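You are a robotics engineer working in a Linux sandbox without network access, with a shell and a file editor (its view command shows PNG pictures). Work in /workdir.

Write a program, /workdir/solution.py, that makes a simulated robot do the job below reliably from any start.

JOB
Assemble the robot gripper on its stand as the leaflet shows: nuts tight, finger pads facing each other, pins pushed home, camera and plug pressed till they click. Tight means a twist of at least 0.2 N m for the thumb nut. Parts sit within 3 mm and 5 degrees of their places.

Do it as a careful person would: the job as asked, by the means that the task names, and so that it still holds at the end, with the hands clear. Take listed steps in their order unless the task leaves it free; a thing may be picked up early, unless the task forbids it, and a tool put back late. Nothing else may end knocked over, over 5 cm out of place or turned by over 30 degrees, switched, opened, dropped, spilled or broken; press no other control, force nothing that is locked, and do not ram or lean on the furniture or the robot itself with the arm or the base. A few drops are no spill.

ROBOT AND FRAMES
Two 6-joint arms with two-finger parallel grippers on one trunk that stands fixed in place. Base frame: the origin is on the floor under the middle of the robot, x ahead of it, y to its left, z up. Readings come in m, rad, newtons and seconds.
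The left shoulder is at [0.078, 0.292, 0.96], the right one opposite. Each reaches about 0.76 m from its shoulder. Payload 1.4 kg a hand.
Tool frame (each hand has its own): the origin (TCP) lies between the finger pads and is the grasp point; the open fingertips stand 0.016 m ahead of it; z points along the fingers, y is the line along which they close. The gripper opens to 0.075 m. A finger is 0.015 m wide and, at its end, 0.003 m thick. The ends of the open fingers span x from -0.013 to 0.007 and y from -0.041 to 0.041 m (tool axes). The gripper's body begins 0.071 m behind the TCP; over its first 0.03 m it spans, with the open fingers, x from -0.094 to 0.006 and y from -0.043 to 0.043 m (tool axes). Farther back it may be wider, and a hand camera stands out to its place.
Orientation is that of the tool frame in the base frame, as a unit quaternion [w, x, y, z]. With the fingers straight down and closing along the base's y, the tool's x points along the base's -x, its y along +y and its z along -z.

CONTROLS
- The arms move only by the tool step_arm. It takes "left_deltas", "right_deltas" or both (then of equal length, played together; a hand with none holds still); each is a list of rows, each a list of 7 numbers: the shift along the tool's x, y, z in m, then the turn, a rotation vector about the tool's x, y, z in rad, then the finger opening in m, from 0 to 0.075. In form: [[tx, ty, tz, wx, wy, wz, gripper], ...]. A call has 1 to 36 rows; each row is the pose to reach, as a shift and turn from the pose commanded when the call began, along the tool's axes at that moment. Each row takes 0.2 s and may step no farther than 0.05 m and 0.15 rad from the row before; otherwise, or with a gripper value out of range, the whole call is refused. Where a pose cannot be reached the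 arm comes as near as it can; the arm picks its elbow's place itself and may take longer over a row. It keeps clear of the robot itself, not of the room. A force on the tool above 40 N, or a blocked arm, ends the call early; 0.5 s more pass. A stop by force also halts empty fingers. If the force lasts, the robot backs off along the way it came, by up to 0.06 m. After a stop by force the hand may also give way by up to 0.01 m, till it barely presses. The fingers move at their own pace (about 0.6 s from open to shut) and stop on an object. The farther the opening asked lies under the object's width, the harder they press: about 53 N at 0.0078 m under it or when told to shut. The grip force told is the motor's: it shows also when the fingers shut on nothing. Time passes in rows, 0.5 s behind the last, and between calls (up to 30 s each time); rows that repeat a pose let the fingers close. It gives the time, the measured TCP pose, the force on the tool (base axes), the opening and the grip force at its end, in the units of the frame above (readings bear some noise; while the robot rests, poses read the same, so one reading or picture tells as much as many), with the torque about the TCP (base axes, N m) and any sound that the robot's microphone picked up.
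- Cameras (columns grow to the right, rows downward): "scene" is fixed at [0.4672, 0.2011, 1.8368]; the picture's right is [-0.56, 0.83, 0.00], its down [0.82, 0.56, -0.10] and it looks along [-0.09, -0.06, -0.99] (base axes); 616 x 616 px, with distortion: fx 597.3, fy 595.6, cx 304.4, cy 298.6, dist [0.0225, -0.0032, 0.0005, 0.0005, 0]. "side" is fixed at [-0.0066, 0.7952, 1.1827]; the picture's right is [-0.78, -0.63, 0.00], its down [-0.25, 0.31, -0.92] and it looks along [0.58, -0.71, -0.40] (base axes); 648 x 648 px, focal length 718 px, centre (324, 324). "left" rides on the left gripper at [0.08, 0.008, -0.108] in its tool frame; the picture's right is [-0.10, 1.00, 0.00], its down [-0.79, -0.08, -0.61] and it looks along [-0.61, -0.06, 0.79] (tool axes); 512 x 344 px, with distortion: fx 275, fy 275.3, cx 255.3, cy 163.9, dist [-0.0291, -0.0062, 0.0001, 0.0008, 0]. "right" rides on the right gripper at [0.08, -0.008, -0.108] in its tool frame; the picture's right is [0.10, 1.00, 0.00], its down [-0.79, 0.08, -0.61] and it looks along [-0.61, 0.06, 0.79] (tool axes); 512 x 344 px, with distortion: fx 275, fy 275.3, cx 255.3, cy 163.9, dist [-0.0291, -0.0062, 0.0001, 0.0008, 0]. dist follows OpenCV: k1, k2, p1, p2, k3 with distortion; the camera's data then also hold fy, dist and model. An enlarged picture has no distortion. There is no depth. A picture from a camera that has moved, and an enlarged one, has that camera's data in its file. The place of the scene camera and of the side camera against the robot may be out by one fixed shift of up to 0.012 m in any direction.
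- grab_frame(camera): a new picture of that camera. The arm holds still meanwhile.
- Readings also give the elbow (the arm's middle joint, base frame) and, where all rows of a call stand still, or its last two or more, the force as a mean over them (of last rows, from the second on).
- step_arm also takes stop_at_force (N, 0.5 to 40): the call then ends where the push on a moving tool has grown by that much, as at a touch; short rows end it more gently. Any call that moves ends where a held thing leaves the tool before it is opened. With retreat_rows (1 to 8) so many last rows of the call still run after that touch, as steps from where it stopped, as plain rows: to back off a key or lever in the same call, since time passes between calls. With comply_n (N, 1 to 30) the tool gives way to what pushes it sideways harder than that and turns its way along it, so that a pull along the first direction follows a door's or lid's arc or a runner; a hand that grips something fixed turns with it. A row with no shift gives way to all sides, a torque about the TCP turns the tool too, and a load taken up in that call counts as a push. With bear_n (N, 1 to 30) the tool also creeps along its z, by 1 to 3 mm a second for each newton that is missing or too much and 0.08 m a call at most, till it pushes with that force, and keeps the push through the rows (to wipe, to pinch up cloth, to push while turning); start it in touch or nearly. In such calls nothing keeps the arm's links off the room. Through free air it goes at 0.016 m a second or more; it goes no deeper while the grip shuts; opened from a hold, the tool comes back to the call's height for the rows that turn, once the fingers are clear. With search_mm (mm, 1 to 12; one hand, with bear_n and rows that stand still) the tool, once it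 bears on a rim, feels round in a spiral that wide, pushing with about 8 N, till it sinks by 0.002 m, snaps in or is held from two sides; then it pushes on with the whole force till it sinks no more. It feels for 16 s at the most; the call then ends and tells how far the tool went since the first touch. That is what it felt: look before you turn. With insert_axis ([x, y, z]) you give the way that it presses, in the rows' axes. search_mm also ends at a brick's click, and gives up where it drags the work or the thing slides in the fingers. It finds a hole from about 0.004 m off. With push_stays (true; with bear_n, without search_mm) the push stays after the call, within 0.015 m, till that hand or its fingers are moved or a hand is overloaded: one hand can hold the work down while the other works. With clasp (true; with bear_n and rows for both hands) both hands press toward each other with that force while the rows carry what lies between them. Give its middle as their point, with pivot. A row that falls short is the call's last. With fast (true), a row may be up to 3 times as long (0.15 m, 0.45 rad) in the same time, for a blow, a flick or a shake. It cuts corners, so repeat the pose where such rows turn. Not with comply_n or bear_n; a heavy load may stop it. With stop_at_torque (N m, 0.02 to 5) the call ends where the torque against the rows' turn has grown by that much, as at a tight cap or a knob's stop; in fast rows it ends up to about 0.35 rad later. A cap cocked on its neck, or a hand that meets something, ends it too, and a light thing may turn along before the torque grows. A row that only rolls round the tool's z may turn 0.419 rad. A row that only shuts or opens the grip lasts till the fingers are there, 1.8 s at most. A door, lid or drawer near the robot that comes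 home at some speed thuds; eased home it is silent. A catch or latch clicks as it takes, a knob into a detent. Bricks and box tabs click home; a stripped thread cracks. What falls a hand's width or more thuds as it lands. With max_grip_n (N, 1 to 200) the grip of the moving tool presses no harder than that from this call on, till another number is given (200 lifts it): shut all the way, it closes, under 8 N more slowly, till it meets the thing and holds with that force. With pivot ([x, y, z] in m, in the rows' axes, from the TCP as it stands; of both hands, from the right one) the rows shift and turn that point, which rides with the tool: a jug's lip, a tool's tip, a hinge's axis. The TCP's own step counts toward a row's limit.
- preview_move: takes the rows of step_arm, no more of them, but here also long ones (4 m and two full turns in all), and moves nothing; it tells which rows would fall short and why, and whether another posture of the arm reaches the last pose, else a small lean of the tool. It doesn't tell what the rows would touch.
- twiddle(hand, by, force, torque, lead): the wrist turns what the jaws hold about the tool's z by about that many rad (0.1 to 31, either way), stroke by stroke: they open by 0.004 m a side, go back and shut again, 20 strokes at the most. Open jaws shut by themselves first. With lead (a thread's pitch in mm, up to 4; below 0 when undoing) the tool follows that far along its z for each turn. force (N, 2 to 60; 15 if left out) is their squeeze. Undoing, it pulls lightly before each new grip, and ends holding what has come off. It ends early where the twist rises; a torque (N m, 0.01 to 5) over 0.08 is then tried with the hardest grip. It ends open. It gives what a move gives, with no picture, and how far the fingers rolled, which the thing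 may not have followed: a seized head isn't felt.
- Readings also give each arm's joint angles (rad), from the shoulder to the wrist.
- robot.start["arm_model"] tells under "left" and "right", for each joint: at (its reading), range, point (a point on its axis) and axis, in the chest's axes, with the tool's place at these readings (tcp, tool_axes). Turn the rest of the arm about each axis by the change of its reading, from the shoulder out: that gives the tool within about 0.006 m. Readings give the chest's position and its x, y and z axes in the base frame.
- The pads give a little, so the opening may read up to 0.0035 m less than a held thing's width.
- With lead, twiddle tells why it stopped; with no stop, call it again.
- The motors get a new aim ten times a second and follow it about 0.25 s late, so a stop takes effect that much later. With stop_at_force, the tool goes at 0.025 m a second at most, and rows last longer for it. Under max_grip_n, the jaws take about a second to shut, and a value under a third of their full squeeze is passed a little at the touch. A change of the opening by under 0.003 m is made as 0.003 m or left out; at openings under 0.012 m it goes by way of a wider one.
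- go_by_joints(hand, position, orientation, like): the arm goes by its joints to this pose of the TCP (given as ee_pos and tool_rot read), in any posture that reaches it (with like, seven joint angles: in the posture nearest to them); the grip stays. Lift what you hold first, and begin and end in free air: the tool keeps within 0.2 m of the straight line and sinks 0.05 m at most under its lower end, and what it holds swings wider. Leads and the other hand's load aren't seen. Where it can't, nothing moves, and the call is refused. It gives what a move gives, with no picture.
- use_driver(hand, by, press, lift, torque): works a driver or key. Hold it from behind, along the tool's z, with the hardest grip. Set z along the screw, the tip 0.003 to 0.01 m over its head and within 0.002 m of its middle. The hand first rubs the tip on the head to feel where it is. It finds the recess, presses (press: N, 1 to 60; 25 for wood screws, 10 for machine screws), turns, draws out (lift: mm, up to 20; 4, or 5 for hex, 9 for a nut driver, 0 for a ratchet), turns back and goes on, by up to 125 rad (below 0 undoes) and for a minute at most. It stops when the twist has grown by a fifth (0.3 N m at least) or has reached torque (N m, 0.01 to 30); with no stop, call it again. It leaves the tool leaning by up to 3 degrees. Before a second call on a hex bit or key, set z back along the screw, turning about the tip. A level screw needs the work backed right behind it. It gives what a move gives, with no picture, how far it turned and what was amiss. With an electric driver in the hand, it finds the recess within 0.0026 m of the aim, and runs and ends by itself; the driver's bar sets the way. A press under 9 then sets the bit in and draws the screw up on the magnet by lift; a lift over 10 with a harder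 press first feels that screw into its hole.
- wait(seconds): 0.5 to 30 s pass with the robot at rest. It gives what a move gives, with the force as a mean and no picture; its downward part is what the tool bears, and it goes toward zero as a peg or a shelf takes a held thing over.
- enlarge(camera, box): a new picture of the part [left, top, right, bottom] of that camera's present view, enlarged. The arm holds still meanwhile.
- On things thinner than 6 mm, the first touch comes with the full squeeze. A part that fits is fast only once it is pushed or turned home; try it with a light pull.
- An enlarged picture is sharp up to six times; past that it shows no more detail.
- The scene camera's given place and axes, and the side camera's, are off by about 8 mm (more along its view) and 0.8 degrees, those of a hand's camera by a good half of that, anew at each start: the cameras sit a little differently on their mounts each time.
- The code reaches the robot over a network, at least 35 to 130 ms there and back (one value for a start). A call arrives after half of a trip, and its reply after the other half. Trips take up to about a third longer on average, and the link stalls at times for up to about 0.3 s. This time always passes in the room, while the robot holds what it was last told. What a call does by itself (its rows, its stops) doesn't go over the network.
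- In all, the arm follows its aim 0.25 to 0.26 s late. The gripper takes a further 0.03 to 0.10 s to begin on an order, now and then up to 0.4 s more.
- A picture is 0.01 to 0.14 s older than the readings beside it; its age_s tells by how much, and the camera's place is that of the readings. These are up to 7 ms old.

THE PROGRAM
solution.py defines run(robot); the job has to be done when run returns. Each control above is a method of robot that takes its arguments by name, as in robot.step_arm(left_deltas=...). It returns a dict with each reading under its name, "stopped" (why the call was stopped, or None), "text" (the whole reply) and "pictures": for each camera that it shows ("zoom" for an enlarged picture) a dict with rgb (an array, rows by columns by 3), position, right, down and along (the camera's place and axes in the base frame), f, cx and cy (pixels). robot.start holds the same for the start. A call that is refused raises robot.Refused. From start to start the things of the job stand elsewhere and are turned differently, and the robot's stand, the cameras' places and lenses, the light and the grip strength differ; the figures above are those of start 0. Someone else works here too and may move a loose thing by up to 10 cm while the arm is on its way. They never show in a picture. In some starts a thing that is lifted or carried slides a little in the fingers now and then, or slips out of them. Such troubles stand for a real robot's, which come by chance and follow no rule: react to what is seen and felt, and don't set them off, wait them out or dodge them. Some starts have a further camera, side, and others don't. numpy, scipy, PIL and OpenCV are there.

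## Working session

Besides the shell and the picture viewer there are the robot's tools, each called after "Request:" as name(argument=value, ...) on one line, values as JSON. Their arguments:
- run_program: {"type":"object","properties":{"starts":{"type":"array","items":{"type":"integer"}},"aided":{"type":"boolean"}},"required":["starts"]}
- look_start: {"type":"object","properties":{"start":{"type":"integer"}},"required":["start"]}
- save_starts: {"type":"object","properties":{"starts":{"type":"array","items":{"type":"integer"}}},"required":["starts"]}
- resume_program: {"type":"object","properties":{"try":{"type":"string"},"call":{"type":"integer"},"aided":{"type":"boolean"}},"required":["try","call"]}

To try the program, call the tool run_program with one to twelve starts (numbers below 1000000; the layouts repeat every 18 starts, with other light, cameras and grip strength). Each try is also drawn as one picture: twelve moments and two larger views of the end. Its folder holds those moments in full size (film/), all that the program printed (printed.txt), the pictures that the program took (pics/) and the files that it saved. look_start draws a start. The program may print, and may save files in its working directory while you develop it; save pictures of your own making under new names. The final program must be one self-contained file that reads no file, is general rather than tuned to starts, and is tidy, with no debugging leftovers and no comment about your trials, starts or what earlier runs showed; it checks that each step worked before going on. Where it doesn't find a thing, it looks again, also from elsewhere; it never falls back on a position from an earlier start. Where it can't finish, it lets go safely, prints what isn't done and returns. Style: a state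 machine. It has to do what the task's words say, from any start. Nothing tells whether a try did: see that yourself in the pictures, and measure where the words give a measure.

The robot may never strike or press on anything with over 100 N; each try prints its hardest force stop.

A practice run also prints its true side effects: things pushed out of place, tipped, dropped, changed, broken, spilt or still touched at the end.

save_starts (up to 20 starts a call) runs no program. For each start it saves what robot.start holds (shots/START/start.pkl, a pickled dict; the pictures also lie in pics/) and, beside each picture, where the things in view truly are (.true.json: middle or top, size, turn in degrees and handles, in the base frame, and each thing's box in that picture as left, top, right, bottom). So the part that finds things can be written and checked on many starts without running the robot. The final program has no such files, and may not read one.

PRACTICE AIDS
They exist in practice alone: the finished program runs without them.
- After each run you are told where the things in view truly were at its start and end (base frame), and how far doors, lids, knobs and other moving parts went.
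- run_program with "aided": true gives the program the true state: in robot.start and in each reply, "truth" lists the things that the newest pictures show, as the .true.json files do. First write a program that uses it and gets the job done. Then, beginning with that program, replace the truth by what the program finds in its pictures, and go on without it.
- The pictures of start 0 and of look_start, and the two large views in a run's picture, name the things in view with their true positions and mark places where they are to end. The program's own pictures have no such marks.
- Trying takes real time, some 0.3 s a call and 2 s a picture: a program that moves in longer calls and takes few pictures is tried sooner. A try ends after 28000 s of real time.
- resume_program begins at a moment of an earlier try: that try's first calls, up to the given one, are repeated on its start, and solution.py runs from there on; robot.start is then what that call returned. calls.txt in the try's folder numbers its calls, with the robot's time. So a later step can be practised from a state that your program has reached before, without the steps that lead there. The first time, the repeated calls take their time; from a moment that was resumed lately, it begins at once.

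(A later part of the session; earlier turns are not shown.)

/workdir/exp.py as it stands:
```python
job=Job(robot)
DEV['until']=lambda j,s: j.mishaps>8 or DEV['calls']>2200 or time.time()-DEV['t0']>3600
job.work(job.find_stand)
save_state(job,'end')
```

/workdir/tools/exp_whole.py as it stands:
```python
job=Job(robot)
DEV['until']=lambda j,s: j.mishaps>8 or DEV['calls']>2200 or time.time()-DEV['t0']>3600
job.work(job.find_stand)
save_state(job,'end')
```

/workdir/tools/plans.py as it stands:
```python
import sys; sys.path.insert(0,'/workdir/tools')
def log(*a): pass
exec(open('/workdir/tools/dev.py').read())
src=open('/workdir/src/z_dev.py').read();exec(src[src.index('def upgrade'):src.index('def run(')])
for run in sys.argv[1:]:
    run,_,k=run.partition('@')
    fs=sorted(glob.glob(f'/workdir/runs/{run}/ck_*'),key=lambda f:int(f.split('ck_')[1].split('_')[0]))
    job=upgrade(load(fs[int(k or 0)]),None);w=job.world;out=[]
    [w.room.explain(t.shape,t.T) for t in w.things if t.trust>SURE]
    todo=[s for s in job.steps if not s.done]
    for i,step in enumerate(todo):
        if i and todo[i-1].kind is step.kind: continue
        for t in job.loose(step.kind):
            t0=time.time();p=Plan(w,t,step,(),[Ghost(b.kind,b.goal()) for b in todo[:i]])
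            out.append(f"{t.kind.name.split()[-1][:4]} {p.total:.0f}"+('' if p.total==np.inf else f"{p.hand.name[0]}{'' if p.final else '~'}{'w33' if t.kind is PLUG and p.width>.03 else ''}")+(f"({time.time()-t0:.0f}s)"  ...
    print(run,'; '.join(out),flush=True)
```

```bash
cd /workdir && export OMP_NUM_THREADS=1; timeout 560 python3 tools/plans.py 036_start38 036_start40 036_start42 036_start43 038_start44 038_start46 038_start48 038_start49 038_start50 038_start51 038_start70 035_start23 034_start1 034_start3 2>&1 | cut -c1-200
```

```text
036_start38 plat 2r; brac 2r; body 0r; nut 3l; nut 3l(4s); fing 6l~; fing 2r; pin 3r; pin 3r; came 21r~(9s); plug 15r~w33(11s)
036_start40 plat 2l; brac 2l; body 0l; nut 2l; nut 2l; fing 0l; fing 0l; pin 9l; pin 3l; came 31l~(14s); plug 14r~w33(4s)
036_start42 plat 2r; brac 2r; body 7l; nut 3l(7s); nut 3l; fing 3r; fing 2l; pin 3r; pin 3r; came 10r~; plug 16r~w33
036_start43 plat 2l; brac 12r~; body 0l; nut 7r~; nut 3l; fing 1l; fing 1l; pin 3r; pin 3l; came inf(6s); plug 9r
038_start44 plat 2l; brac 2l; body 0l; nut 1l; nut 1l; fing 2r; fing 0l; pin 3l; pin 3l; came 18l~(6s); plug 13r~(5s)
038_start46 plat 2l; brac 2r; body 0l; nut 2l; nut 2l; fing 5l~; fing 6l; pin 4r; pin 12r~(4s); came 20l~(8s); plug 5l
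038_start48 plat 3l; brac 8r~; body 0l; nut 4l; nut 4l; fing 1l; pin 3r; pin 7r; came 9l~; plug 6r
038_start49 plat 2l; brac 5l; body 0l; nut 13l(5s); nut 2l; fing 3l; fing 0l; pin 3l; pin 11r~; came 20l~(5s); plug 14l~(14s)
038_start50 plat 2l; brac 2l; body 0l; nut 2l; nut 2l(4s); fing 0l; fing 0l; pin 3r; pin 8r~; came 23l~(14s); plug 14r~w33(10s)
038_start51 plat 2r; brac 9r~; body 0l; nut 6r~(7s); nut 2l; fing 0l; fing 0l; pin 10r~; pin 5r; came 36l~(14s); plug 14l~(13s)
038_start70 plat 3r; brac 2r; body 1l; nut 4l; nut 4l; fing 11l; fing 1l; pin 12r~; pin 3r; came 12r~(4s); plug 27r~w33(20s)
035_start23 plat 2l; brac 8r~; body 0l; nut inf(7s); nut 1l; fing 5l~; fing 2l; pin 15r~; pin 3l; came 14l~(5s); plug 14r~w33(6s)
034_start1 plat 3l; brac 3r; body 0l; nut 8r~(6s); nut 4l; fing 0l; fing 3l; pin 3r; pin 3r; came 18l~(6s); plug 5r
034_start3 plat 4r; brac 4r; body 1l; nut 8r~; nut 4l; fing 15l; fing 5l; pin 3r; pin 3r; came 10l~; plug 5l
```

```bash
cd /workdir && sed -i 's/>3600/>5000/' exp.py && cp exp.py tools/exp_whole.py && cat exp.py
```

```text
job=Job(robot)
DEV['until']=lambda j,s: j.mishaps>8 or DEV['calls']>2200 or time.time()-DEV['t0']>5000
job.work(job.find_stand)
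save_state(job,'end')
```

Request:
run_program(starts=[54,55,57,59,60,61,64,65,67,68,69,71])

```text
start 54: the program ran to its end; ended at 1406 s after 1528 calls; force stops 0; side effects: none; picture: runs/039_start54/film.png
truly, at the start (base frame, m): spacer plate middle [0.4, 0.417, 0.726], turned -7.0 degrees; camera bracket middle [0.389, -0.04, 0.725], turned 3.0 degrees; gripper body middle [0.431, 0.261, 0.753], turned -99.0 degrees; padded finger middle [0.411, 0.126, 0.754], turned 141.0 degrees; lock pin middle [0.564, -0.01, 0.727], turned -71.0 degrees; padded finger middle [0.692, 0.403, 0.754], turned 162.0 degrees; lock pin middle [0.562, -0.07, 0.727], turned -103.0 degrees; thumb nut middle [0.363, 0.254, 0.733], turned -11.0 degrees; thumb nut middle [0.556, -0.13, 0.733], turned 170.0 degrees; wrist camera middle [0.551, 0.172, 0.736], turned -168.0 degrees; link plug middle [0.507, -0.204, 0.727], turned 125.0 degrees; stem middle [0.38, -0.335, 0.744], turned -90.0 degrees; pop shield middle [0.5, -0.309, 0.812], turned -90.0 degrees; cast foot middle [0.458, -0.44, 0.735], turned -90.0 degrees; shock cradle middle [0.39, -0.255, 0.74], turned -90.0 degrees; microphone body middle [0.385, -0.645, 0.755], turned -90.0 degrees
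truly, at the end (base frame, m): spacer plate middle [0.485, 0.11, 0.768], turned -90.0 degrees; camera bracket middle [0.458, 0.11, 0.779], turned -90.0 degrees; gripper body middle [0.485, 0.11, 0.817], turned 90.0 degrees; padded finger middle [0.485, 0.125, 0.864], turned -90.0 degrees; lock pin middle [0.473, 0.093, 0.84], turned -90.0 degrees; padded finger middle [0.485, 0.094, 0.864], turned 90.0 degrees; lock pin middle [0.473, 0.127, 0.84], turned -90.0 degrees; thumb nut middle [0.485, 0.167, 0.805], turned 118.0 degrees; thumb nut middle [0.485, 0.053, 0.805], turned -101.0 degrees; wrist camera middle [0.429, 0.11, 0.795], turned -90.0 degrees; link plug middle [0.429, 0.095, 0.818], turned 158.0 degrees; stem middle [0.38, -0.335, 0.744], turned -90.0 degrees; shock cradle middle [0.39, -0.255, 0.74], turned -90.0 degrees; pop shield middle [0.492, -0.302, 0.812], turned -90.0 degrees; cast foot middle [0.458, -0.44, 0.735], turned -90.0 degrees; microphone body middle [0.385, -0.645, 0.755], turned -90.0 degrees

start 55: the program ran to its end; ended at 1316 s after 1328 calls; force stops 0; side effects: none; picture: runs/039_start55/film.png
truly, at the start (base frame, m): spacer plate middle [0.349, 0.205, 0.726], turned -87.0 degrees; camera bracket middle [0.384, -0.134, 0.725], turned -98.0 degrees; gripper body middle [0.456, 0.187, 0.753], turned -95.0 degrees; padded finger middle [0.585, 0.045, 0.754], turned 5.0 degrees; lock pin middle [0.487, -0.128, 0.727], turned -64.0 degrees; padded finger middle [0.359, 0.312, 0.754], turned -7.0 degrees; lock pin middle [0.504, -0.192, 0.727], turned -84.0 degrees; thumb nut middle [0.571, -0.007, 0.733], turned 68.0 degrees; thumb nut middle [0.354, -0.297, 0.733], turned 174.0 degrees;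 wrist camera middle [0.536, 0.078, 0.738], turned -70.0 degrees; link plug middle [0.575, -0.324, 0.727], turned 130.0 degrees; shock cradle middle [0.39, -0.355, 0.74], turned -90.0 degrees; pop shield middle [0.5, -0.409, 0.812], turned -90.0 degrees; battery middle [0.5, -0.343, 0.749], turned -90.0 degrees; stem middle [0.38, -0.435, 0.744], turned -90.0 degrees; leaflet middle [0.669, 0.01, 0.867], turned -90.0 degrees
truly, at the end (base frame, m): spacer plate middle [0.485, 0.01, 0.768], turned -90.0 degrees; camera bracket middle [0.458, 0.01, 0.779], turned -90.0 degrees; gripper body middle [0.485, 0.01, 0.817], turned -90.0 degrees; padded finger middle [0.485, -0.006, 0.864], turned 90.0 degrees; lock pin middle [0.474, 0.027, 0.84], turned -90.0 degrees; padded finger middle [0.485, 0.025, 0.864], turned -90.0 degrees; lock pin middle [0.474, -0.007, 0.84], turned -90.0 degrees; thumb nut middle [0.485, -0.047, 0.805], turned 67.0 degrees; thumb nut middle [0.485, 0.067, 0.805], turned 13.0 degrees; wrist camera middle [0.429, 0.01, 0.795], turned -90.0 degrees; link plug middle [0.428, -0.005, 0.818], turned 149.0 degrees; stem middle [0.38, -0.435, 0.744], turned -90.0 degrees; shock cradle middle [0.39, -0.355, 0.74], turned -90.0 degrees; bottle cap middle [0.48, 0.6, 1.048], turned -90.0 degrees; water bottle middle [0.48, 0.6, 0.95], turned -90.0 degrees; pop shield middle [0.5, -0.409, 0.812], turned -90.0 degrees

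start 57: the program ran to its end; ended at 1121 s after 1124 calls; force stops 0; side effects: none; picture: runs/039_start57/film.png
truly, at the start (base frame, m): spacer plate middle [0.408, 0.185, 0.726], turned -85.0 degrees; camera bracket middle [0.443, -0.254, 0.725], turned 58.0 degrees; gripper body middle [0.507, 0.2, 0.753], turned 68.0 degrees; padded finger middle [0.532, 0.092, 0.754], turned 54.0 degrees; lock pin middle [0.59, -0.187, 0.727], turned -93.0 degrees; padded finger middle [0.71, 0.271, 0.754], turned -116.0 degrees; lock pin middle [0.567, -0.235, 0.727], turned -76.0 degrees; thumb nut middle [0.607, -0.108, 0.733], turned 84.0 degrees; thumb nut middle [0.486, -0.139, 0.733], turned 4.0 degrees; wrist camera middle [0.428, 0.017, 0.736], turned -177.0 degrees; link plug middle [0.468, 0.074, 0.727], turned 126.0 degrees; water bottle middle [0.53, 0.55, 0.95], turned -90.0 degrees; stem middle [0.43, -0.485, 0.744], turned -90.0 degrees; shock cradle middle [0.44, -0.405, 0.74], turned -90.0 degrees; pop shield middle [0.55, -0.459, 0.812], turned -90.0 degrees; calculator middle [0.53, 0.75, 0.858], turned -100.0 degrees
truly, at the end (base frame, m): spacer plate middle [0.535, -0.04, 0.768], turned -90.0 degrees; camera bracket middle [0.508, -0.04, 0.779], turned -90.0 degrees; gripper body middle [0.535, -0.04, 0.817], turned 90.0 degrees; padded finger middle [0.535, -0.056, 0.864], turned 90.0 degrees; lock pin middle [0.524, -0.057, 0.84], turned -90.0 degrees; padded finger middle [0.535, -0.025, 0.864], turned -90.0 degrees; lock pin middle [0.524, -0.023, 0.84], turned -90.0 degrees; thumb nut middle [0.535, -0.097, 0.805], turned 26.0 degrees; thumb nut middle [0.535, 0.017, 0.805], turned -77.0 degrees; wrist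 camera middle [0.479, -0.04, 0.795], turned -90.0 degrees; link plug middle [0.479, -0.055, 0.818], turned -151.0 degrees; stem middle [0.43, -0.485, 0.744], turned -90.0 degrees; shock cradle middle [0.44, -0.405, 0.74], turned -90.0 degrees; water bottle middle [0.53, 0.55, 0.95], turned -90.0 degrees; pop shield middle [0.55, -0.459, 0.812], turned -90.0 degrees

start 59: the program ran to its end; ended at 2136 s after 1801 calls; force stops 1, the hardest at 40 N; side effects: none; picture: runs/039_start59/film.png
truly, at the start (base frame, m): spacer plate middle [0.358, 0.192, 0.726], turned -88.0 degrees; camera bracket middle [0.412, -0.131, 0.725], turned 88.0 degrees; gripper body middle [0.432, 0.344, 0.753], turned -88.0 degrees; padded finger middle [0.397, 0.104, 0.729], turned 124.0 degrees; lock pin middle [0.418, -0.029, 0.727], turned -108.0 degrees; padded finger middle [0.563, 0.144, 0.754], turned 80.0 degrees; lock pin middle [0.549, 0.018, 0.727], turned -108.0 degrees; thumb nut middle [0.406, 0.041, 0.733], turned -100.0 degrees; thumb nut middle [0.546, 0.078, 0.733], turned -144.0 degrees; wrist camera middle [0.439, 0.23, 0.736], turned 156.0 degrees; link plug middle [0.542, -0.168, 0.727], turned -158.0 degrees; stem middle [0.38, -0.335, 0.744], turned -90.0 degrees; pop shield middle [0.5, -0.309, 0.812], turned -90.0 degrees; cast foot middle [0.458, -0.44, 0.735], turned -90.0 degrees; shock cradle middle [0.39, -0.255, 0.74], turned -90.0 degrees; microphone body middle [0.385, -0.645, 0.755], turned -90.0 degrees
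truly, at the end (base frame, m): spacer plate middle [0.485, 0.11, 0.768], turned -90.0 degrees; camera bracket middle [0.458, 0.11, 0.779], turned -90.0 degrees; gripper body middle [0.485, 0.11, 0.817], turned 90.0 degrees; padded finger middle [0.485, 0.125, 0.864], turned -89.0 degrees; lock pin middle [0.473, 0.127, 0.84], turned -90.0 degrees; padded finger middle [0.485, 0.094, 0.864], turned 90.0 degrees; lock pin middle [0.473, 0.093, 0.84], turned -90.0 degrees; thumb nut middle [0.485, 0.167, 0.805], turned 42.0 degrees; thumb nut middle [0.485, 0.053, 0.805], turned 170.0 degrees; wrist camera middle [0.429, 0.11, 0.795], turned -90.0 degrees; link plug middle [0.429, 0.095, 0.818], turned -127.0 degrees; stem middle [0.38, -0.335, 0.744], turned -90.0 degrees; shock cradle middle [0.39, -0.255, 0.74], turned -90.0 degrees; pop shield middle [0.5, -0.309, 0.812], turned -90.0 degrees; microphone body middle [0.385, -0.645, 0.755], turned -90.0 degrees; cast foot middle [0.458, -0.44, 0.735], turned -90.0 degrees

start 60: the program ran to its end; ended at 1344 s after 1270 calls; force stops 0; side effects: none; picture: runs/039_start60/film.png
truly, at the start (base frame, m): spacer plate middle [0.424, 0.075, 0.726], turned -91.0 degrees; camera bracket middle [0.405, -0.233, 0.725], turned 102.0 degrees; gripper body middle [0.497, 0.226, 0.753], turned 15.0 degrees; padded finger middle [0.482, -0.002, 0.754], turned -29.0 degrees; lock pin middle [0.523, -0.236, 0.727], turned -97.0 degrees; padded finger middle [0.563, -0.154, 0.754], turned 76.0 degrees; lock pin middle [0.547, -0.297, 0.727], turned -93.0 degrees; thumb nut middle [0.487, 0.087, 0.733], turned -68.0 degrees; thumb nut middle [0.398, -0.09, 0.733], turned 10.0 degrees; wrist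 camera middle [0.352, 0.096, 0.736], turned 93.0 degrees; link plug middle [0.686, -0.353, 0.727], turned 53.0 degrees; shock cradle middle [0.39, -0.455, 0.74], turned -90.0 degrees; battery middle [0.5, -0.443, 0.749], turned -90.0 degrees; pop shield middle [0.5, -0.509, 0.812], turned -90.0 degrees; stem middle [0.38, -0.535, 0.744], turned -90.0 degrees; leaflet middle [0.672, -0.042, 0.867], turned -90.0 degrees
truly, at the end (base frame, m): spacer plate middle [0.485, -0.09, 0.768], turned -90.0 degrees; camera bracket middle [0.458, -0.09, 0.779], turned -90.0 degrees; gripper body middle [0.485, -0.09, 0.817], turned -90.0 degrees; padded finger middle [0.485, -0.105, 0.864], turned 90.0 degrees; lock pin middle [0.474, -0.073, 0.84], turned -90.0 degrees; padded finger middle [0.485, -0.075, 0.864], turned -90.0 degrees; lock pin middle [0.474, -0.107, 0.84], turned -90.0 degrees; thumb nut middle [0.485, -0.147, 0.805], turned -30.0 degrees; thumb nut middle [0.485, -0.033, 0.805], turned -85.0 degrees; wrist camera middle [0.429, -0.09, 0.795], turned -90.0 degrees; link plug middle [0.428, -0.104, 0.818], turned -126.0 degrees; bottle cap middle [0.48, 0.5, 1.048], turned -90.0 degrees; water bottle middle [0.48, 0.5, 0.95], turned -90.0 degrees; shock cradle middle [0.39, -0.455, 0.74], turned -90.0 degrees; stem middle [0.38, -0.535, 0.744], turned -90.0 degrees; pop shield middle [0.5, -0.509, 0.812], turned -90.0 degrees

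start 61: the program ran to its end; ended at 1287 s after 1267 calls; force stops 0; side effects: none; picture: runs/039_start61/film.png
truly, at the start (base frame, m): spacer plate middle [0.416, 0.179, 0.726], turned -89.0 degrees; camera bracket middle [0.448, -0.152, 0.725], turned -91.0 degrees; gripper body middle [0.509, 0.215, 0.753], turned -81.0 degrees; padded finger middle [0.527, 0.376, 0.754], turned -29.0 degrees; lock pin middle [0.447, -0.009, 0.727], turned -112.0 degrees; padded finger middle [0.503, -0.044, 0.754], turned 31.0 degrees; lock pin middle [0.543, -0.108, 0.727], turned -75.0 degrees; thumb nut middle [0.471, 0.109, 0.733], turned 163.0 degrees; thumb nut middle [0.616, -0.003, 0.733], turned -75.0 degrees; wrist camera middle [0.599, 0.079, 0.736], turned 67.0 degrees; link plug middle [0.384, -0.013, 0.727], turned -36.0 degrees; shock cradle middle [0.44, -0.305, 0.74], turned -90.0 degrees; battery middle [0.55, -0.293, 0.749], turned -90.0 degrees; pop shield middle [0.55, -0.359, 0.812], turned -90.0 degrees; stem middle [0.43, -0.385, 0.744], turned -90.0 degrees; leaflet middle [0.719, 0.06, 0.867], turned -90.0 degrees
truly, at the end (base frame, m): spacer plate middle [0.535, 0.06, 0.768], turned -90.0 degrees; camera bracket middle [0.508, 0.06, 0.779], turned -90.0 degrees; gripper body middle [0.535, 0.06, 0.817], turned -90.0 degrees; padded finger middle [0.535, 0.075, 0.864], turned -90.0 degrees; lock pin middle [0.524, 0.077, 0.84], turned -90.0 degrees; padded finger middle [0.535, 0.044, 0.864], turned 90.0 degrees; lock pin middle [0.524, 0.043, 0.84], turned -90.0 degrees; thumb nut middle [0.535, 0.117, 0.805], turned 108.0 degrees; thumb nut middle [0.535, 0.003, 0.805], turned -131.0 degrees; wrist camera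 middle [0.479, 0.06, 0.795], turned -90.0 degrees; link plug middle [0.479, 0.045, 0.818], turned 166.0 degrees; stem middle [0.43, -0.385, 0.744], turned -90.0 degrees; shock cradle middle [0.44, -0.305, 0.74], turned -90.0 degrees; pop shield middle [0.55, -0.359, 0.812], turned -90.0 degrees; bottle cap middle [0.53, 0.65, 1.048], turned -90.0 degrees

start 64: the program ran to its end; ended at 1318 s after 1293 calls; force stops 0; side effects: none; picture: runs/039_start64/film.png
truly, at the start (base frame, m): spacer plate middle [0.364, 0.149, 0.726], turned -87.0 degrees; camera bracket middle [0.364, -0.193, 0.725], turned -127.0 degrees; gripper body middle [0.445, 0.155, 0.753], turned -91.0 degrees; padded finger middle [0.337, 0.298, 0.754], turned -155.0 degrees; lock pin middle [0.496, -0.071, 0.727], turned -84.0 degrees; padded finger middle [0.552, 0.019, 0.754], turned 91.0 degrees; lock pin middle [0.547, -0.127, 0.727], turned -86.0 degrees; thumb nut middle [0.395, -0.013, 0.733], turned -71.0 degrees; thumb nut middle [0.557, 0.07, 0.733], turned -162.0 degrees; wrist camera middle [0.613, 0.314, 0.736], turned 33.0 degrees; link plug middle [0.486, -0.134, 0.727], turned 161.0 degrees; shock cradle middle [0.39, -0.355, 0.74], turned -90.0 degrees; battery middle [0.5, -0.343, 0.749], turned -90.0 degrees; pop shield middle [0.5, -0.409, 0.812], turned -90.0 degrees; stem middle [0.38, -0.435, 0.744], turned -90.0 degrees; leaflet middle [0.669, 0.01, 0.867], turned -90.0 degrees
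truly, at the end (base frame, m): spacer plate middle [0.485, 0.01, 0.768], turned -90.0 degrees; camera bracket middle [0.458, 0.01, 0.779], turned -90.0 degrees; gripper body middle [0.485, 0.01, 0.817], turned -90.0 degrees; padded finger middle [0.485, 0.025, 0.864], turned -90.0 degrees; lock pin middle [0.474, 0.027, 0.84], turned -90.0 degrees; padded finger middle [0.485, -0.006, 0.864], turned 91.0 degrees; lock pin middle [0.474, -0.007, 0.84], turned -90.0 degrees; thumb nut middle [0.485, -0.047, 0.805], turned -47.0 degrees; thumb nut middle [0.485, 0.067, 0.805], turned 130.0 degrees; wrist camera middle [0.429, 0.01, 0.795], turned -90.0 degrees; link plug middle [0.429, -0.005, 0.818], turned -150.0 degrees; stem middle [0.38, -0.435, 0.744], turned -90.0 degrees; shock cradle middle [0.39, -0.355, 0.74], turned -90.0 degrees; water bottle middle [0.48, 0.6, 0.95], turned -90.0 degrees; pop shield middle [0.5, -0.409, 0.812], turned -90.0 degrees; cast foot middle [0.458, -0.54, 0.735], turned -90.0 degrees

start 65: the program ran to its end; ended at 1611 s after 1596 calls; force stops 0; side effects: none; picture: runs/039_start65/film.png
truly, at the start (base frame, m): spacer plate middle [0.398, 0.362, 0.726], turned -87.0 degrees; camera bracket middle [0.438, -0.014, 0.725], turned 7.0 degrees; gripper body middle [0.486, 0.35, 0.753], turned -90.0 degrees; padded finger middle [0.624, 0.2, 0.754], turned 80.0 degrees; lock pin middle [0.555, 0.03, 0.727], turned -99.0 degrees; padded finger middle [0.401, 0.111, 0.754], turned -45.0 degrees; lock pin middle [0.61, -0.016, 0.727], turned -76.0 degrees; thumb nut middle [0.555, 0.247, 0.733], turned 2.0 degrees; thumb nut middle [0.511, -0.107, 0.733], turned 125.0 degrees; wrist camera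 middle [0.662, 0.446, 0.736], turned 49.0 degrees; link plug middle [0.596, -0.112, 0.727], turned 32.0 degrees; stem middle [0.43, -0.285, 0.744], turned -90.0 degrees; microphone body middle [0.435, -0.595, 0.755], turned -90.0 degrees; cast foot middle [0.508, -0.39, 0.735], turned -90.0 degrees; pop shield middle [0.55, -0.259, 0.812], turned -90.0 degrees; shock cradle middle [0.44, -0.205, 0.74], turned -90.0 degrees
truly, at the end (base frame, m): spacer plate middle [0.535, 0.16, 0.768], turned -90.0 degrees; camera bracket middle [0.508, 0.16, 0.779], turned -90.0 degrees; gripper body middle [0.535, 0.16, 0.817], turned -90.0 degrees; padded finger middle [0.535, 0.144, 0.864], turned 90.0 degrees; lock pin middle [0.524, 0.177, 0.84], turned -90.0 degrees; padded finger middle [0.535, 0.16, 0.864], turned -90.0 degrees; lock pin middle [0.523, 0.143, 0.84], turned -90.0 degrees; thumb nut middle [0.535, 0.103, 0.805], turned -89.0 degrees; thumb nut middle [0.535, 0.217, 0.805], turned 71.0 degrees; wrist camera middle [0.479, 0.16, 0.795], turned -90.0 degrees; link plug middle [0.479, 0.145, 0.818], turned -100.0 degrees; stem middle [0.43, -0.285, 0.744], turned -90.0 degrees; microphone body middle [0.435, -0.595, 0.755], turned -90.0 degrees

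start 67: the program ran to its end; ended at 1283 s after 1389 calls; force stops 0; side effects: none; picture: runs/039_start67/film.png
truly, at the start (base frame, m): spacer plate middle [0.383, 0.278, 0.726], turned -88.0 degrees; camera bracket middle [0.392, -0.09, 0.725], turned 86.0 degrees; gripper body middle [0.46, 0.207, 0.753], turned -96.0 degrees; padded finger middle [0.36, 0.16, 0.754], turned -52.0 degrees; lock pin middle [0.499, -0.067, 0.727], turned -103.0 degrees; padded finger middle [0.627, 0.311, 0.754], turned -64.0 degrees; lock pin middle [0.504, -0.15, 0.727], turned -58.0 degrees; thumb nut middle [0.35, 0.379, 0.733], turned 96.0 degrees; thumb nut middle [0.56, 0.071, 0.733], turned -77.0 degrees; wrist camera middle [0.565, 0.384, 0.736], turned -126.0 degrees; link plug middle [0.382, 0.08, 0.727], turned 21.0 degrees; shock cradle middle [0.39, -0.305, 0.74], turned -90.0 degrees; leaflet middle [0.659, 0.059, 0.867], turned -89.0 degrees; battery middle [0.5, -0.293, 0.749], turned -90.0 degrees; pop shield middle [0.5, -0.359, 0.812], turned -90.0 degrees; stem middle [0.38, -0.385, 0.744], turned -90.0 degrees
truly, at the end (base frame, m): spacer plate middle [0.485, 0.06, 0.768], turned -90.0 degrees; camera bracket middle [0.458, 0.06, 0.779], turned -90.0 degrees; gripper body middle [0.485, 0.06, 0.817], turned -90.0 degrees; padded finger middle [0.485, 0.075, 0.864], turned -90.0 degrees; lock pin middle [0.474, 0.043, 0.84], turned -90.0 degrees; padded finger middle [0.485, 0.044, 0.864], turned 90.0 degrees; lock pin middle [0.474, 0.077, 0.84], turned -90.0 degrees; thumb nut middle [0.485, 0.003, 0.805], turned -34.0 degrees; thumb nut middle [0.485, 0.117, 0.805], turned -177.0 degrees; wrist camera middle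 [0.429, 0.06, 0.795], turned -90.0 degrees; link plug middle [0.428, 0.045, 0.818], turned 151.0 degrees; stem middle [0.38, -0.385, 0.744], turned -90.0 degrees; shock cradle middle [0.39, -0.305, 0.74], turned -90.0 degrees; bottle cap middle [0.48, 0.65, 1.048], turned -90.0 degrees; pop shield middle [0.5, -0.359, 0.812], turned -90.0 degrees; water bottle middle [0.48, 0.65, 0.95], turned -90.0 degrees

start 68: the program ran to its end; ended at 2136 s after 2215 calls; force stops 0; side effects: grip plug is still touched; picture: runs/039_start68/film.png
truly, at the start (base frame, m): spacer plate middle [0.374, 0.242, 0.726], turned -89.0 degrees; camera bracket middle [0.387, -0.097, 0.725], turned 161.0 degrees; gripper body middle [0.448, 0.232, 0.753], turned 91.0 degrees; padded finger middle [0.407, 0.118, 0.754], turned 42.0 degrees; lock pin middle [0.534, -0.064, 0.727], turned -122.0 degrees; padded finger middle [0.441, 0.354, 0.754], turned 36.0 degrees; lock pin middle [0.534, -0.118, 0.727], turned -76.0 degrees; thumb nut middle [0.395, 0.01, 0.733], turned -94.0 degrees; thumb nut middle [0.554, 0.142, 0.733], turned 38.0 degrees; wrist camera middle [0.626, 0.317, 0.736], turned 10.0 degrees; link plug middle [0.557, -0.206, 0.727], turned -133.0 degrees; shock cradle middle [0.39, -0.305, 0.74], turned -90.0 degrees; battery middle [0.5, -0.293, 0.749], turned -90.0 degrees; pop shield middle [0.5, -0.359, 0.812], turned -90.0 degrees; stem middle [0.38, -0.385, 0.744], turned -90.0 degrees; leaflet middle [0.662, 0.054, 0.867], turned -93.0 degrees
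truly, at the end (base frame, m): spacer plate middle [0.485, 0.06, 0.768], turned -90.0 degrees; camera bracket middle [0.458, 0.06, 0.779], turned -90.0 degrees; gripper body middle [0.485, 0.06, 0.817], turned 90.0 degrees; padded finger middle [0.485, 0.044, 0.864], turned 90.0 degrees; lock pin middle [0.473, 0.043, 0.84], turned -90.0 degrees; padded finger middle [0.485, 0.075, 0.864], turned -90.0 degrees; lock pin middle [0.473, 0.077, 0.84], turned -90.0 degrees; thumb nut middle [0.485, 0.117, 0.805], turned 105.0 degrees; thumb nut middle [0.485, 0.003, 0.805], turned -19.0 degrees; wrist camera middle [0.429, 0.06, 0.795], turned -90.0 degrees; link plug middle [0.429, 0.045, 0.823], turned -124.0 degrees; leaflet middle [0.662, 0.054, 0.867], turned -93.0 degrees; battery middle [0.5, -0.293, 0.749], turned -90.0 degrees; shock cradle middle [0.39, -0.305, 0.74], turned -90.0 degrees; pop shield middle [0.5, -0.359, 0.812], turned -90.0 degrees; water bottle middle [0.48, 0.65, 0.95], turned -90.0 degrees
Not done: the link plug is not fitted.

start 69: the program ran to its end; ended at 1291 s after 1339 calls; force stops 0; side effects: none; picture: runs/039_start69/film.png
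truly, at the start (base frame, m): spacer plate middle [0.405, 0.116, 0.726], turned -174.0 degrees; camera bracket middle [0.394, -0.278, 0.725], turned -112.0 degrees; gripper body middle [0.471, 0.242, 0.753], turned 71.0 degrees; padded finger middle [0.398, 0.26, 0.754], turned -16.0 degrees; lock pin middle [0.423, -0.16, 0.727], turned -95.0 degrees; padded finger middle [0.579, 0.06, 0.754], turned -37.0 degrees; lock pin middle [0.536, -0.155, 0.727], turned -122.0 degrees; thumb nut middle [0.564, -0.092, 0.733], turned 50.0 degrees; thumb nut middle [0.375, -0.101, 0.733], turned 129.0 degrees; wrist camera middle [0.619, 0.257, 0.736], turned -167.0 degrees; link plug middle [0.338, -0.029, 0.727], turned 28.0 degrees; water bottle middle [0.48, 0.55, 0.95], turned -90.0 degrees; calculator middle [0.48, 0.75, 0.858], turned -100.0 degrees; shock cradle middle [0.39, -0.405, 0.74], turned -90.0 degrees; leaflet middle [0.671, -0.031, 0.867], turned -89.0 degrees
truly, at the end (base frame, m): spacer plate middle [0.485, -0.04, 0.768], turned -90.0 degrees; camera bracket middle [0.458, -0.04, 0.779], turned -90.0 degrees; gripper body middle [0.485, -0.04, 0.817], turned -90.0 degrees; padded finger middle [0.485, -0.056, 0.864], turned 90.0 degrees; lock pin middle [0.473, -0.023, 0.84], turned -90.0 degrees; padded finger middle [0.485, -0.025, 0.864], turned -90.0 degrees; lock pin middle [0.473, -0.057, 0.84], turned -90.0 degrees; thumb nut middle [0.485, 0.017, 0.805], turned -143.0 degrees; thumb nut middle [0.485, -0.097, 0.805], turned -140.0 degrees; wrist camera middle [0.429, -0.04, 0.795], turned -90.0 degrees; link plug middle [0.429, -0.055, 0.818], turned 111.0 degrees; shock cradle middle [0.39, -0.405, 0.74], turned -90.0 degrees; water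 bottle middle [0.48, 0.55, 0.95], turned -90.0 degrees; stem middle [0.38, -0.485, 0.744], turned -90.0 degrees; pop shield middle [0.5, -0.459, 0.812], turned -90.0 degrees; battery middle [0.5, -0.393, 0.749], turned -90.0 degrees

start 71: the program ran to its end; ended at 1274 s after 1426 calls; force stops 0; side effects: none; picture: runs/039_start71/film.png
truly, at the start (base frame, m): spacer plate middle [0.55, 0.144, 0.726], turned -131.0 degrees; camera bracket middle [0.291, -0.183, 0.725], turned -136.0 degrees; gripper body middle [0.563, -0.009, 0.753], turned 33.0 degrees; padded finger middle [0.63, 0.082, 0.754], turned -121.0 degrees; lock pin middle [0.412, -0.155, 0.727], turned -145.0 degrees; padded finger middle [0.394, -0.076, 0.754], turned 29.0 degrees; lock pin middle [0.392, -0.229, 0.727], turned -133.0 degrees; thumb nut middle [0.482, 0.06, 0.733], turned 139.0 degrees; thumb nut middle [0.599, -0.125, 0.733], turned -115.0 degrees; wrist camera middle [0.435, 0.001, 0.736], turned -8.0 degrees; link plug middle [0.471, -0.226, 0.727], turned 15.0 degrees; pop shield middle [0.206, -0.431, 0.812], turned -135.0 degrees; battery middle [0.252, -0.384, 0.749], turned -135.0 degrees; shock cradle middle [0.166, -0.315, 0.74], turned -135.0 degrees; stem middle [0.103, -0.364, 0.744], turned -135.0 degrees; leaflet middle [0.621, -0.254, 0.867], turned -135.0 degrees
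truly, at the end (base frame, m): spacer plate middle [0.492, -0.124, 0.768], turned -135.0 degrees; camera bracket middle [0.472, -0.105, 0.779], turned -135.0 degrees; gripper body middle [0.492, -0.124, 0.817], turned 45.0 degrees; padded finger middle [0.503, -0.113, 0.864], turned -136.0 degrees; lock pin middle [0.471, -0.127, 0.84], turned -135.0 degrees; padded finger middle [0.481, -0.135, 0.864], turned 45.0 degrees; lock pin middle [0.392, -0.229, 0.727], turned -133.0 degrees; thumb nut middle [0.451, -0.164, 0.805], turned 137.0 degrees; thumb nut middle [0.532, -0.083, 0.805], turned -84.0 degrees; wrist camera middle [0.435, 0.001, 0.736], turned -8.0 degrees; link plug middle [0.352, -0.263, 0.728], turned -165.0 degrees; pop shield middle [0.206, -0.431, 0.812], turned -135.0 degrees; stem middle [0.103, -0.364, 0.744], turned -135.0 degrees; leaflet middle [0.232, -0.642, 0.867], turned -135.0 degrees; battery middle [0.252, -0.384, 0.749], turned -135.0 degrees; shock cradle middle [0.166, -0.315, 0.74], turned -135.0 degrees
Not done: the lock pin is not fitted.
Not done: the wrist camera is not fitted.
Not done: the link plug is not fitted.
```

```bash
cd /workdir && python3 tools/st.py 39
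```

```text
039_start54 SURVEY FIND269 FIND437 | 458 fing l4~ | 515 came l12~ | 576 plat l2 p1 z1.0 | 633 brac l2 p1 z0.7 | 689 body l0 p1 z1.1 | 760 nut l1 p1 s37 z0.3 | 1135 nut r3 p1 s30 z0.8 | 1484 fing l0 p1 z-0.7 | 1562 fing l14 p1 z-0.9 | 1634 pin l3 p1 z0.9 | 1729 pin r3 p1 z0.8 | 1831 came l6~ | 1879 came l2 p1 "snap z0.1 | 1988 plug r18 | 2012 plug r6 | 2037 plug r18 | 2057 plug r6 p32 WITHDRAW PUT_BACK | 2505 plug l4 p8 "snap z-0.7 FINISH2717 

039_start55 SURVEY | 263 nut r6~ !the thumb nut has left the hand RECOVER FIND315 | 410 nut r6~ | 496 came r18~ FIND559 | 632 plat l3 p1 z1.2 | 685 brac r2 p1 z0.8 | 745 body l0 p1 z1.3 | 830 nut r2 p1 s34 z0.6 | 1183 nut r7~ | 1224 nut l3 p1 s42 z0.8 | 1739 fing l0 p1 z-0.1 | 1809 fing l2 p1 z-0.1 | 1886 pin r3 p1 z3.1 REGRIP z0.4 | 2025 pin r3 p1 z1.6 | 2113 came r6~ | 2156 came r2 p1 "snap z0.3 | 2253 plug r6 p1 z0.6 REGRIP "snap z1.1 FINISH2446 

039_start57 SURVEY | 295 plat r5 p1 z0.7 | 369 brac r3 p1 z0.8 | 431 body l1 p1 z0.4 | 511 nut l3 p1 s36 z0.6 | 919 nut r4 p1 s36 z-0.1 | 1296 fing l1 p1 z-0.4 | 1375 fing l16~ BACK_OFF | 1403 fing l19~ BACK_OFF | 1424 fing l16~ | 1443 fing l16~ | 1484 fing l1 p2 z-0.4 | 1562 pin r3 p1 z1.7 | 1660 pin r3 p1 z1.3 | 1748 came l6~ | 1797 came l2 p1 "snap z0.1 | 1910 plug l5 p1 "snap z-0.6 FINISH2024 

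039_start59 SURVEY | 314 nut l6~ BACK_OFF | 407 pin l9~ !stopped in row 2 (left hand): the force on the tool passed i RECOVER | 525 plat l2 p1 z1.4 | 602 brac r8~ | 654 brac l2 p1 z0.9 | 725 body l0 p1 z0.8 | 814 nut l2 p1 s40 z1.2 | 1209 nut r4 p1 s28 z0.4 | 1594 fing l1 p2 z0.6 | 1698 fing l14~ | 1768 fing l28~ | 1835 fing r21~ | 1858 fing l4 | 1894 fing l16~ | 1918 fing r13 | 1945 fing l3 | 2009 fing r26~ FIND2046 | 2120 fing l7~ | 2181 fing r19~ | 2208 fing l7 p1 z-0.2 FIND2319 | 2378 pin r9~ | 2422 pin l5 p1 z2.7 REGRIP z0.9 | 2609 pin l15~ | 2627 pin l20~ | 2689 pin r12~ | 2730 pin l8 p1 z1.3 | 2819 came l18~ | 2895 came r7~ | 2944 came l3 p1 z1.1 REGRIP "snap "pop z1.1 REGRIP "snap "pop "snap z-0.0 | 3453 plug r12~ | 3497 plug r6 p1 z2.9 REGRIP "snap z-0.4 FINISH3673 

039_start60 SURVEY | 285 fing r5~ | 347 plat r2 p1 z0.2 | 407 brac r2 p1 z0.9 | 484 body l7~ | 549 body r1 p1 z1.1 | 637 nut r3 p1 s39 z0.5 | 1075 nut l3 !the thumb nut has left the hand RECOVER FIND1114 | 1136 nut l3 p1 s31 z0.9 | 1494 fing r0 p1 z-0.0 | 1576 fing r5 p1 z-1.2 | 1667 pin r3 p1 z1.3 | 1771 pin r3 p1 z1.0 | 1867 came r10~ | 1916 came l6~ | 1975 came l1 p1 "snap z0.1 | 2104 plug r18~ | 2134 plug r15~ !the link plug has left the hand RECOVER FIND2160 | 2193 plug r5 p1 z0.9 REGRIP "snap z0.0 FINISH2422 

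039_start61 SURVEY | 285 came l14~ | 361 plat l2 p1 z1.0 | 425 brac r13~ FIND456 | 484 brac r16~ !the camera bracket has shifted in the jaws RECOVER | 550 brac l9~ | 599 brac l2 p1 z1.5 | 669 body l0 p1 z1.4 | 741 nut l3 p1 s33 z0.7 | 1135 nut r4 p1 s36 z0.6 | 1525 fing l1 p9 z0.3 | 1661 fing r1 p11 z-0.1 | 1842 pin l3 p1 z1.0 | 1933 pin r3 p1 z1.2 | 2045 came l9~ | 2086 came r2 p1 z1.3 REGRIP "snap z0.2 | 2240 plug r4 p1 "snap z-0.7 FINISH2356 

039_start64 SURVEY FIND276 | 353 plat l2 p1 z1.5 | 442 brac r2 p2 z0.5 | 514 body l0 p1 z1.4 | 604 nut l2 p3 s33 z1.0 | 1028 nut r2 p1 s35 z0.8 | 1402 fing l1 p8 z-0.4 | 1522 fing l6 p1 z-0.3 | 1608 pin r4 p2 z1.2 | 1721 pin r12~ | 1762 pin r3 p1 z1.0 | 1866 came l14~ | 1922 came l6~ | 1962 came l2 p1 "snap "pop "snap z0.7 | 2167 plug l5 p1 z2.1 REGRIP "snap z-0.3 FINISH2383 

039_start65 SURVEY | 279 plat l2 p2 z1.4 | 349 brac l3 p1 z0.3 | 428 body l0 p1 z0.5 | 505 nut l3 p2 s37 z0.9 | 946 nut l9~ | 999 nut r4 p2 s32 z0.2 | 1367 fing l0 p2 z-0.1 | 1444 fing l13 p32 WITHDRAW PUT_BACK | 1911 fing r3 !the padded finger has shifted in the jaws RECOVER p15 WITHDRAW PUT_BACK | 2111 fing r4 !the padded finger has shifted in the jaws RECOVER p1 z0.2 | 2230 pin l3 p1 z1.9 REGRIP z0.2 | 2361 pin l9 p1 z0.9 | 2497 came l16~ | 2555 came l6~ | 2605 came l2 !the wrist camera has shifted in the jaws RECOVER p1 "snap "pop "snap z0.3 | 2735 plug r17~ | 2788 plug l5 | 2807 plug l5 p1 "snap z-0.6 FINISH2927 

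039_start67 SURVEY FIND276 FIND331 | 422 nut l6~ | 494 plug l9~ | 554 plat l2 p1 z1.3 | 611 brac l5 p1 z0.9 | 674 body l0 p1 z0.9 | 748 nut l2 p1 s35 z0.8 | 1147 nut l7~ | 1190 nut r3 !the thumb nut has left the hand RECOVER FIND1226 | 1262 nut r3 p1 s32 z1.4 | 1720 fing l0 p1 z0.1 | 1802 fing l6~ | 1854 fing r1 p1 z-0.5 | 1936 pin r4 p1 z1.1 | 2037 pin r5 p1 z1.0 | 2130 came l14~ | 2169 came l6~ | 2215 came r1 p1 "snap z0.4 | 2328 plug l3 | 2347 plug l4 p1 "snap z-0.5 FINISH2446 

039_start68 SURVEY FIND263 | 313 plat l2 p1 z0.8 | 383 brac l2 p1 z0.8 | 441 body l0 p2 z1.2 | 527 nut l2 p2 s33 z0.6 | 920 nut l7~ | 972 nut r5 p1 s51 z0.3 | 1533 fing l3 p1 z-0.1 | 1627 fing l5 p1 z0.4 | 1719 pin r3 p1 z1.2 | 1846 pin r22 p1 z3.0 REGRIP z1.0 | 2085 came l46~ | 2190 came r24~ | 2269 came l11 p2 z1.5 REGRIP "snap z0.0 | 2437 plug r17~ | 2457 plug r17~ | 2503 plug r8 | 2519 plug r8 | 2533 plug r8 p32 WITHDRAW PUT_BACK | 2963 plug r8 | 2973 plug r8 p32 WITHDRAW PUT_BACK | 3387 plug r7 | 3397 plug r8 p32 WITHDRAW PUT_BACK | 3840 plug r13 | 3853 plug r13 | 3868 plug r13 p32 WITHDRAW PUT_BACK | 4175 plug r12 p1 

039_start69 SURVEY FIND254 | 342 plat r2 p1 z1.1 | 426 brac r2 p1 z0.5 | 490 body l0 !the gripper body has left the hand RECOVER FIND534 FIND570 | 588 body l0 p1 z0.8 | 672 nut r2 p1 s36 z1.0 | 1090 nut r6~ | 1130 nut l2 p1 s37 z1.0 | 1579 fing l0 p1 z-0.4 | 1647 fing l4~ | 1693 fing r0 p1 z-0.2 | 1778 pin r3 p1 z1.3 | 1876 pin r8~ | 1925 pin r3 p2 z1.5 | 2020 came l14~ | 2072 came l6~ | 2112 came l1 p1 "snap z0.4 | 2208 plug l9~ | 2249 plug r4 | 2266 plug r4 | 2277 plug r5 p1 "snap z-0.5 FINISH2381 

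039_start71 SURVEY | 268 plat l8~ | 337 nut r17~ | 463 plug r10~ | 532 plat r3 p3 z0.5 | 593 brac r2 p1 z0.9 | 653 body l1 p1 z1.8 | 767 nut r2 p1 s36 z0.4 | 1186 nut r14 p1 s77 z0.6 | 1720 fing r0 p1 z-0.3 | 1806 fing l1 p1 z-0.5 | 1883 pin r2 p16 z0.7 | 2074 pin r2 | 2096 pin r2 | 2118 pin r2 | 2138 pin r2 | 2158 pin r2 | 2177 pin r2 | 2195 pin r2 | 2216 pin r2 | 2236 pin r2 | 2253 pin r2 | 2271 pin r2 | 2291 pin r2 | 2311 pin r2 | 2331 pin r2 | 2352 pin r2 | 2372 pin r2 | 2388 pin r2 | 2405 pin r2 | 2424 pin r2 FINISH2441 
```

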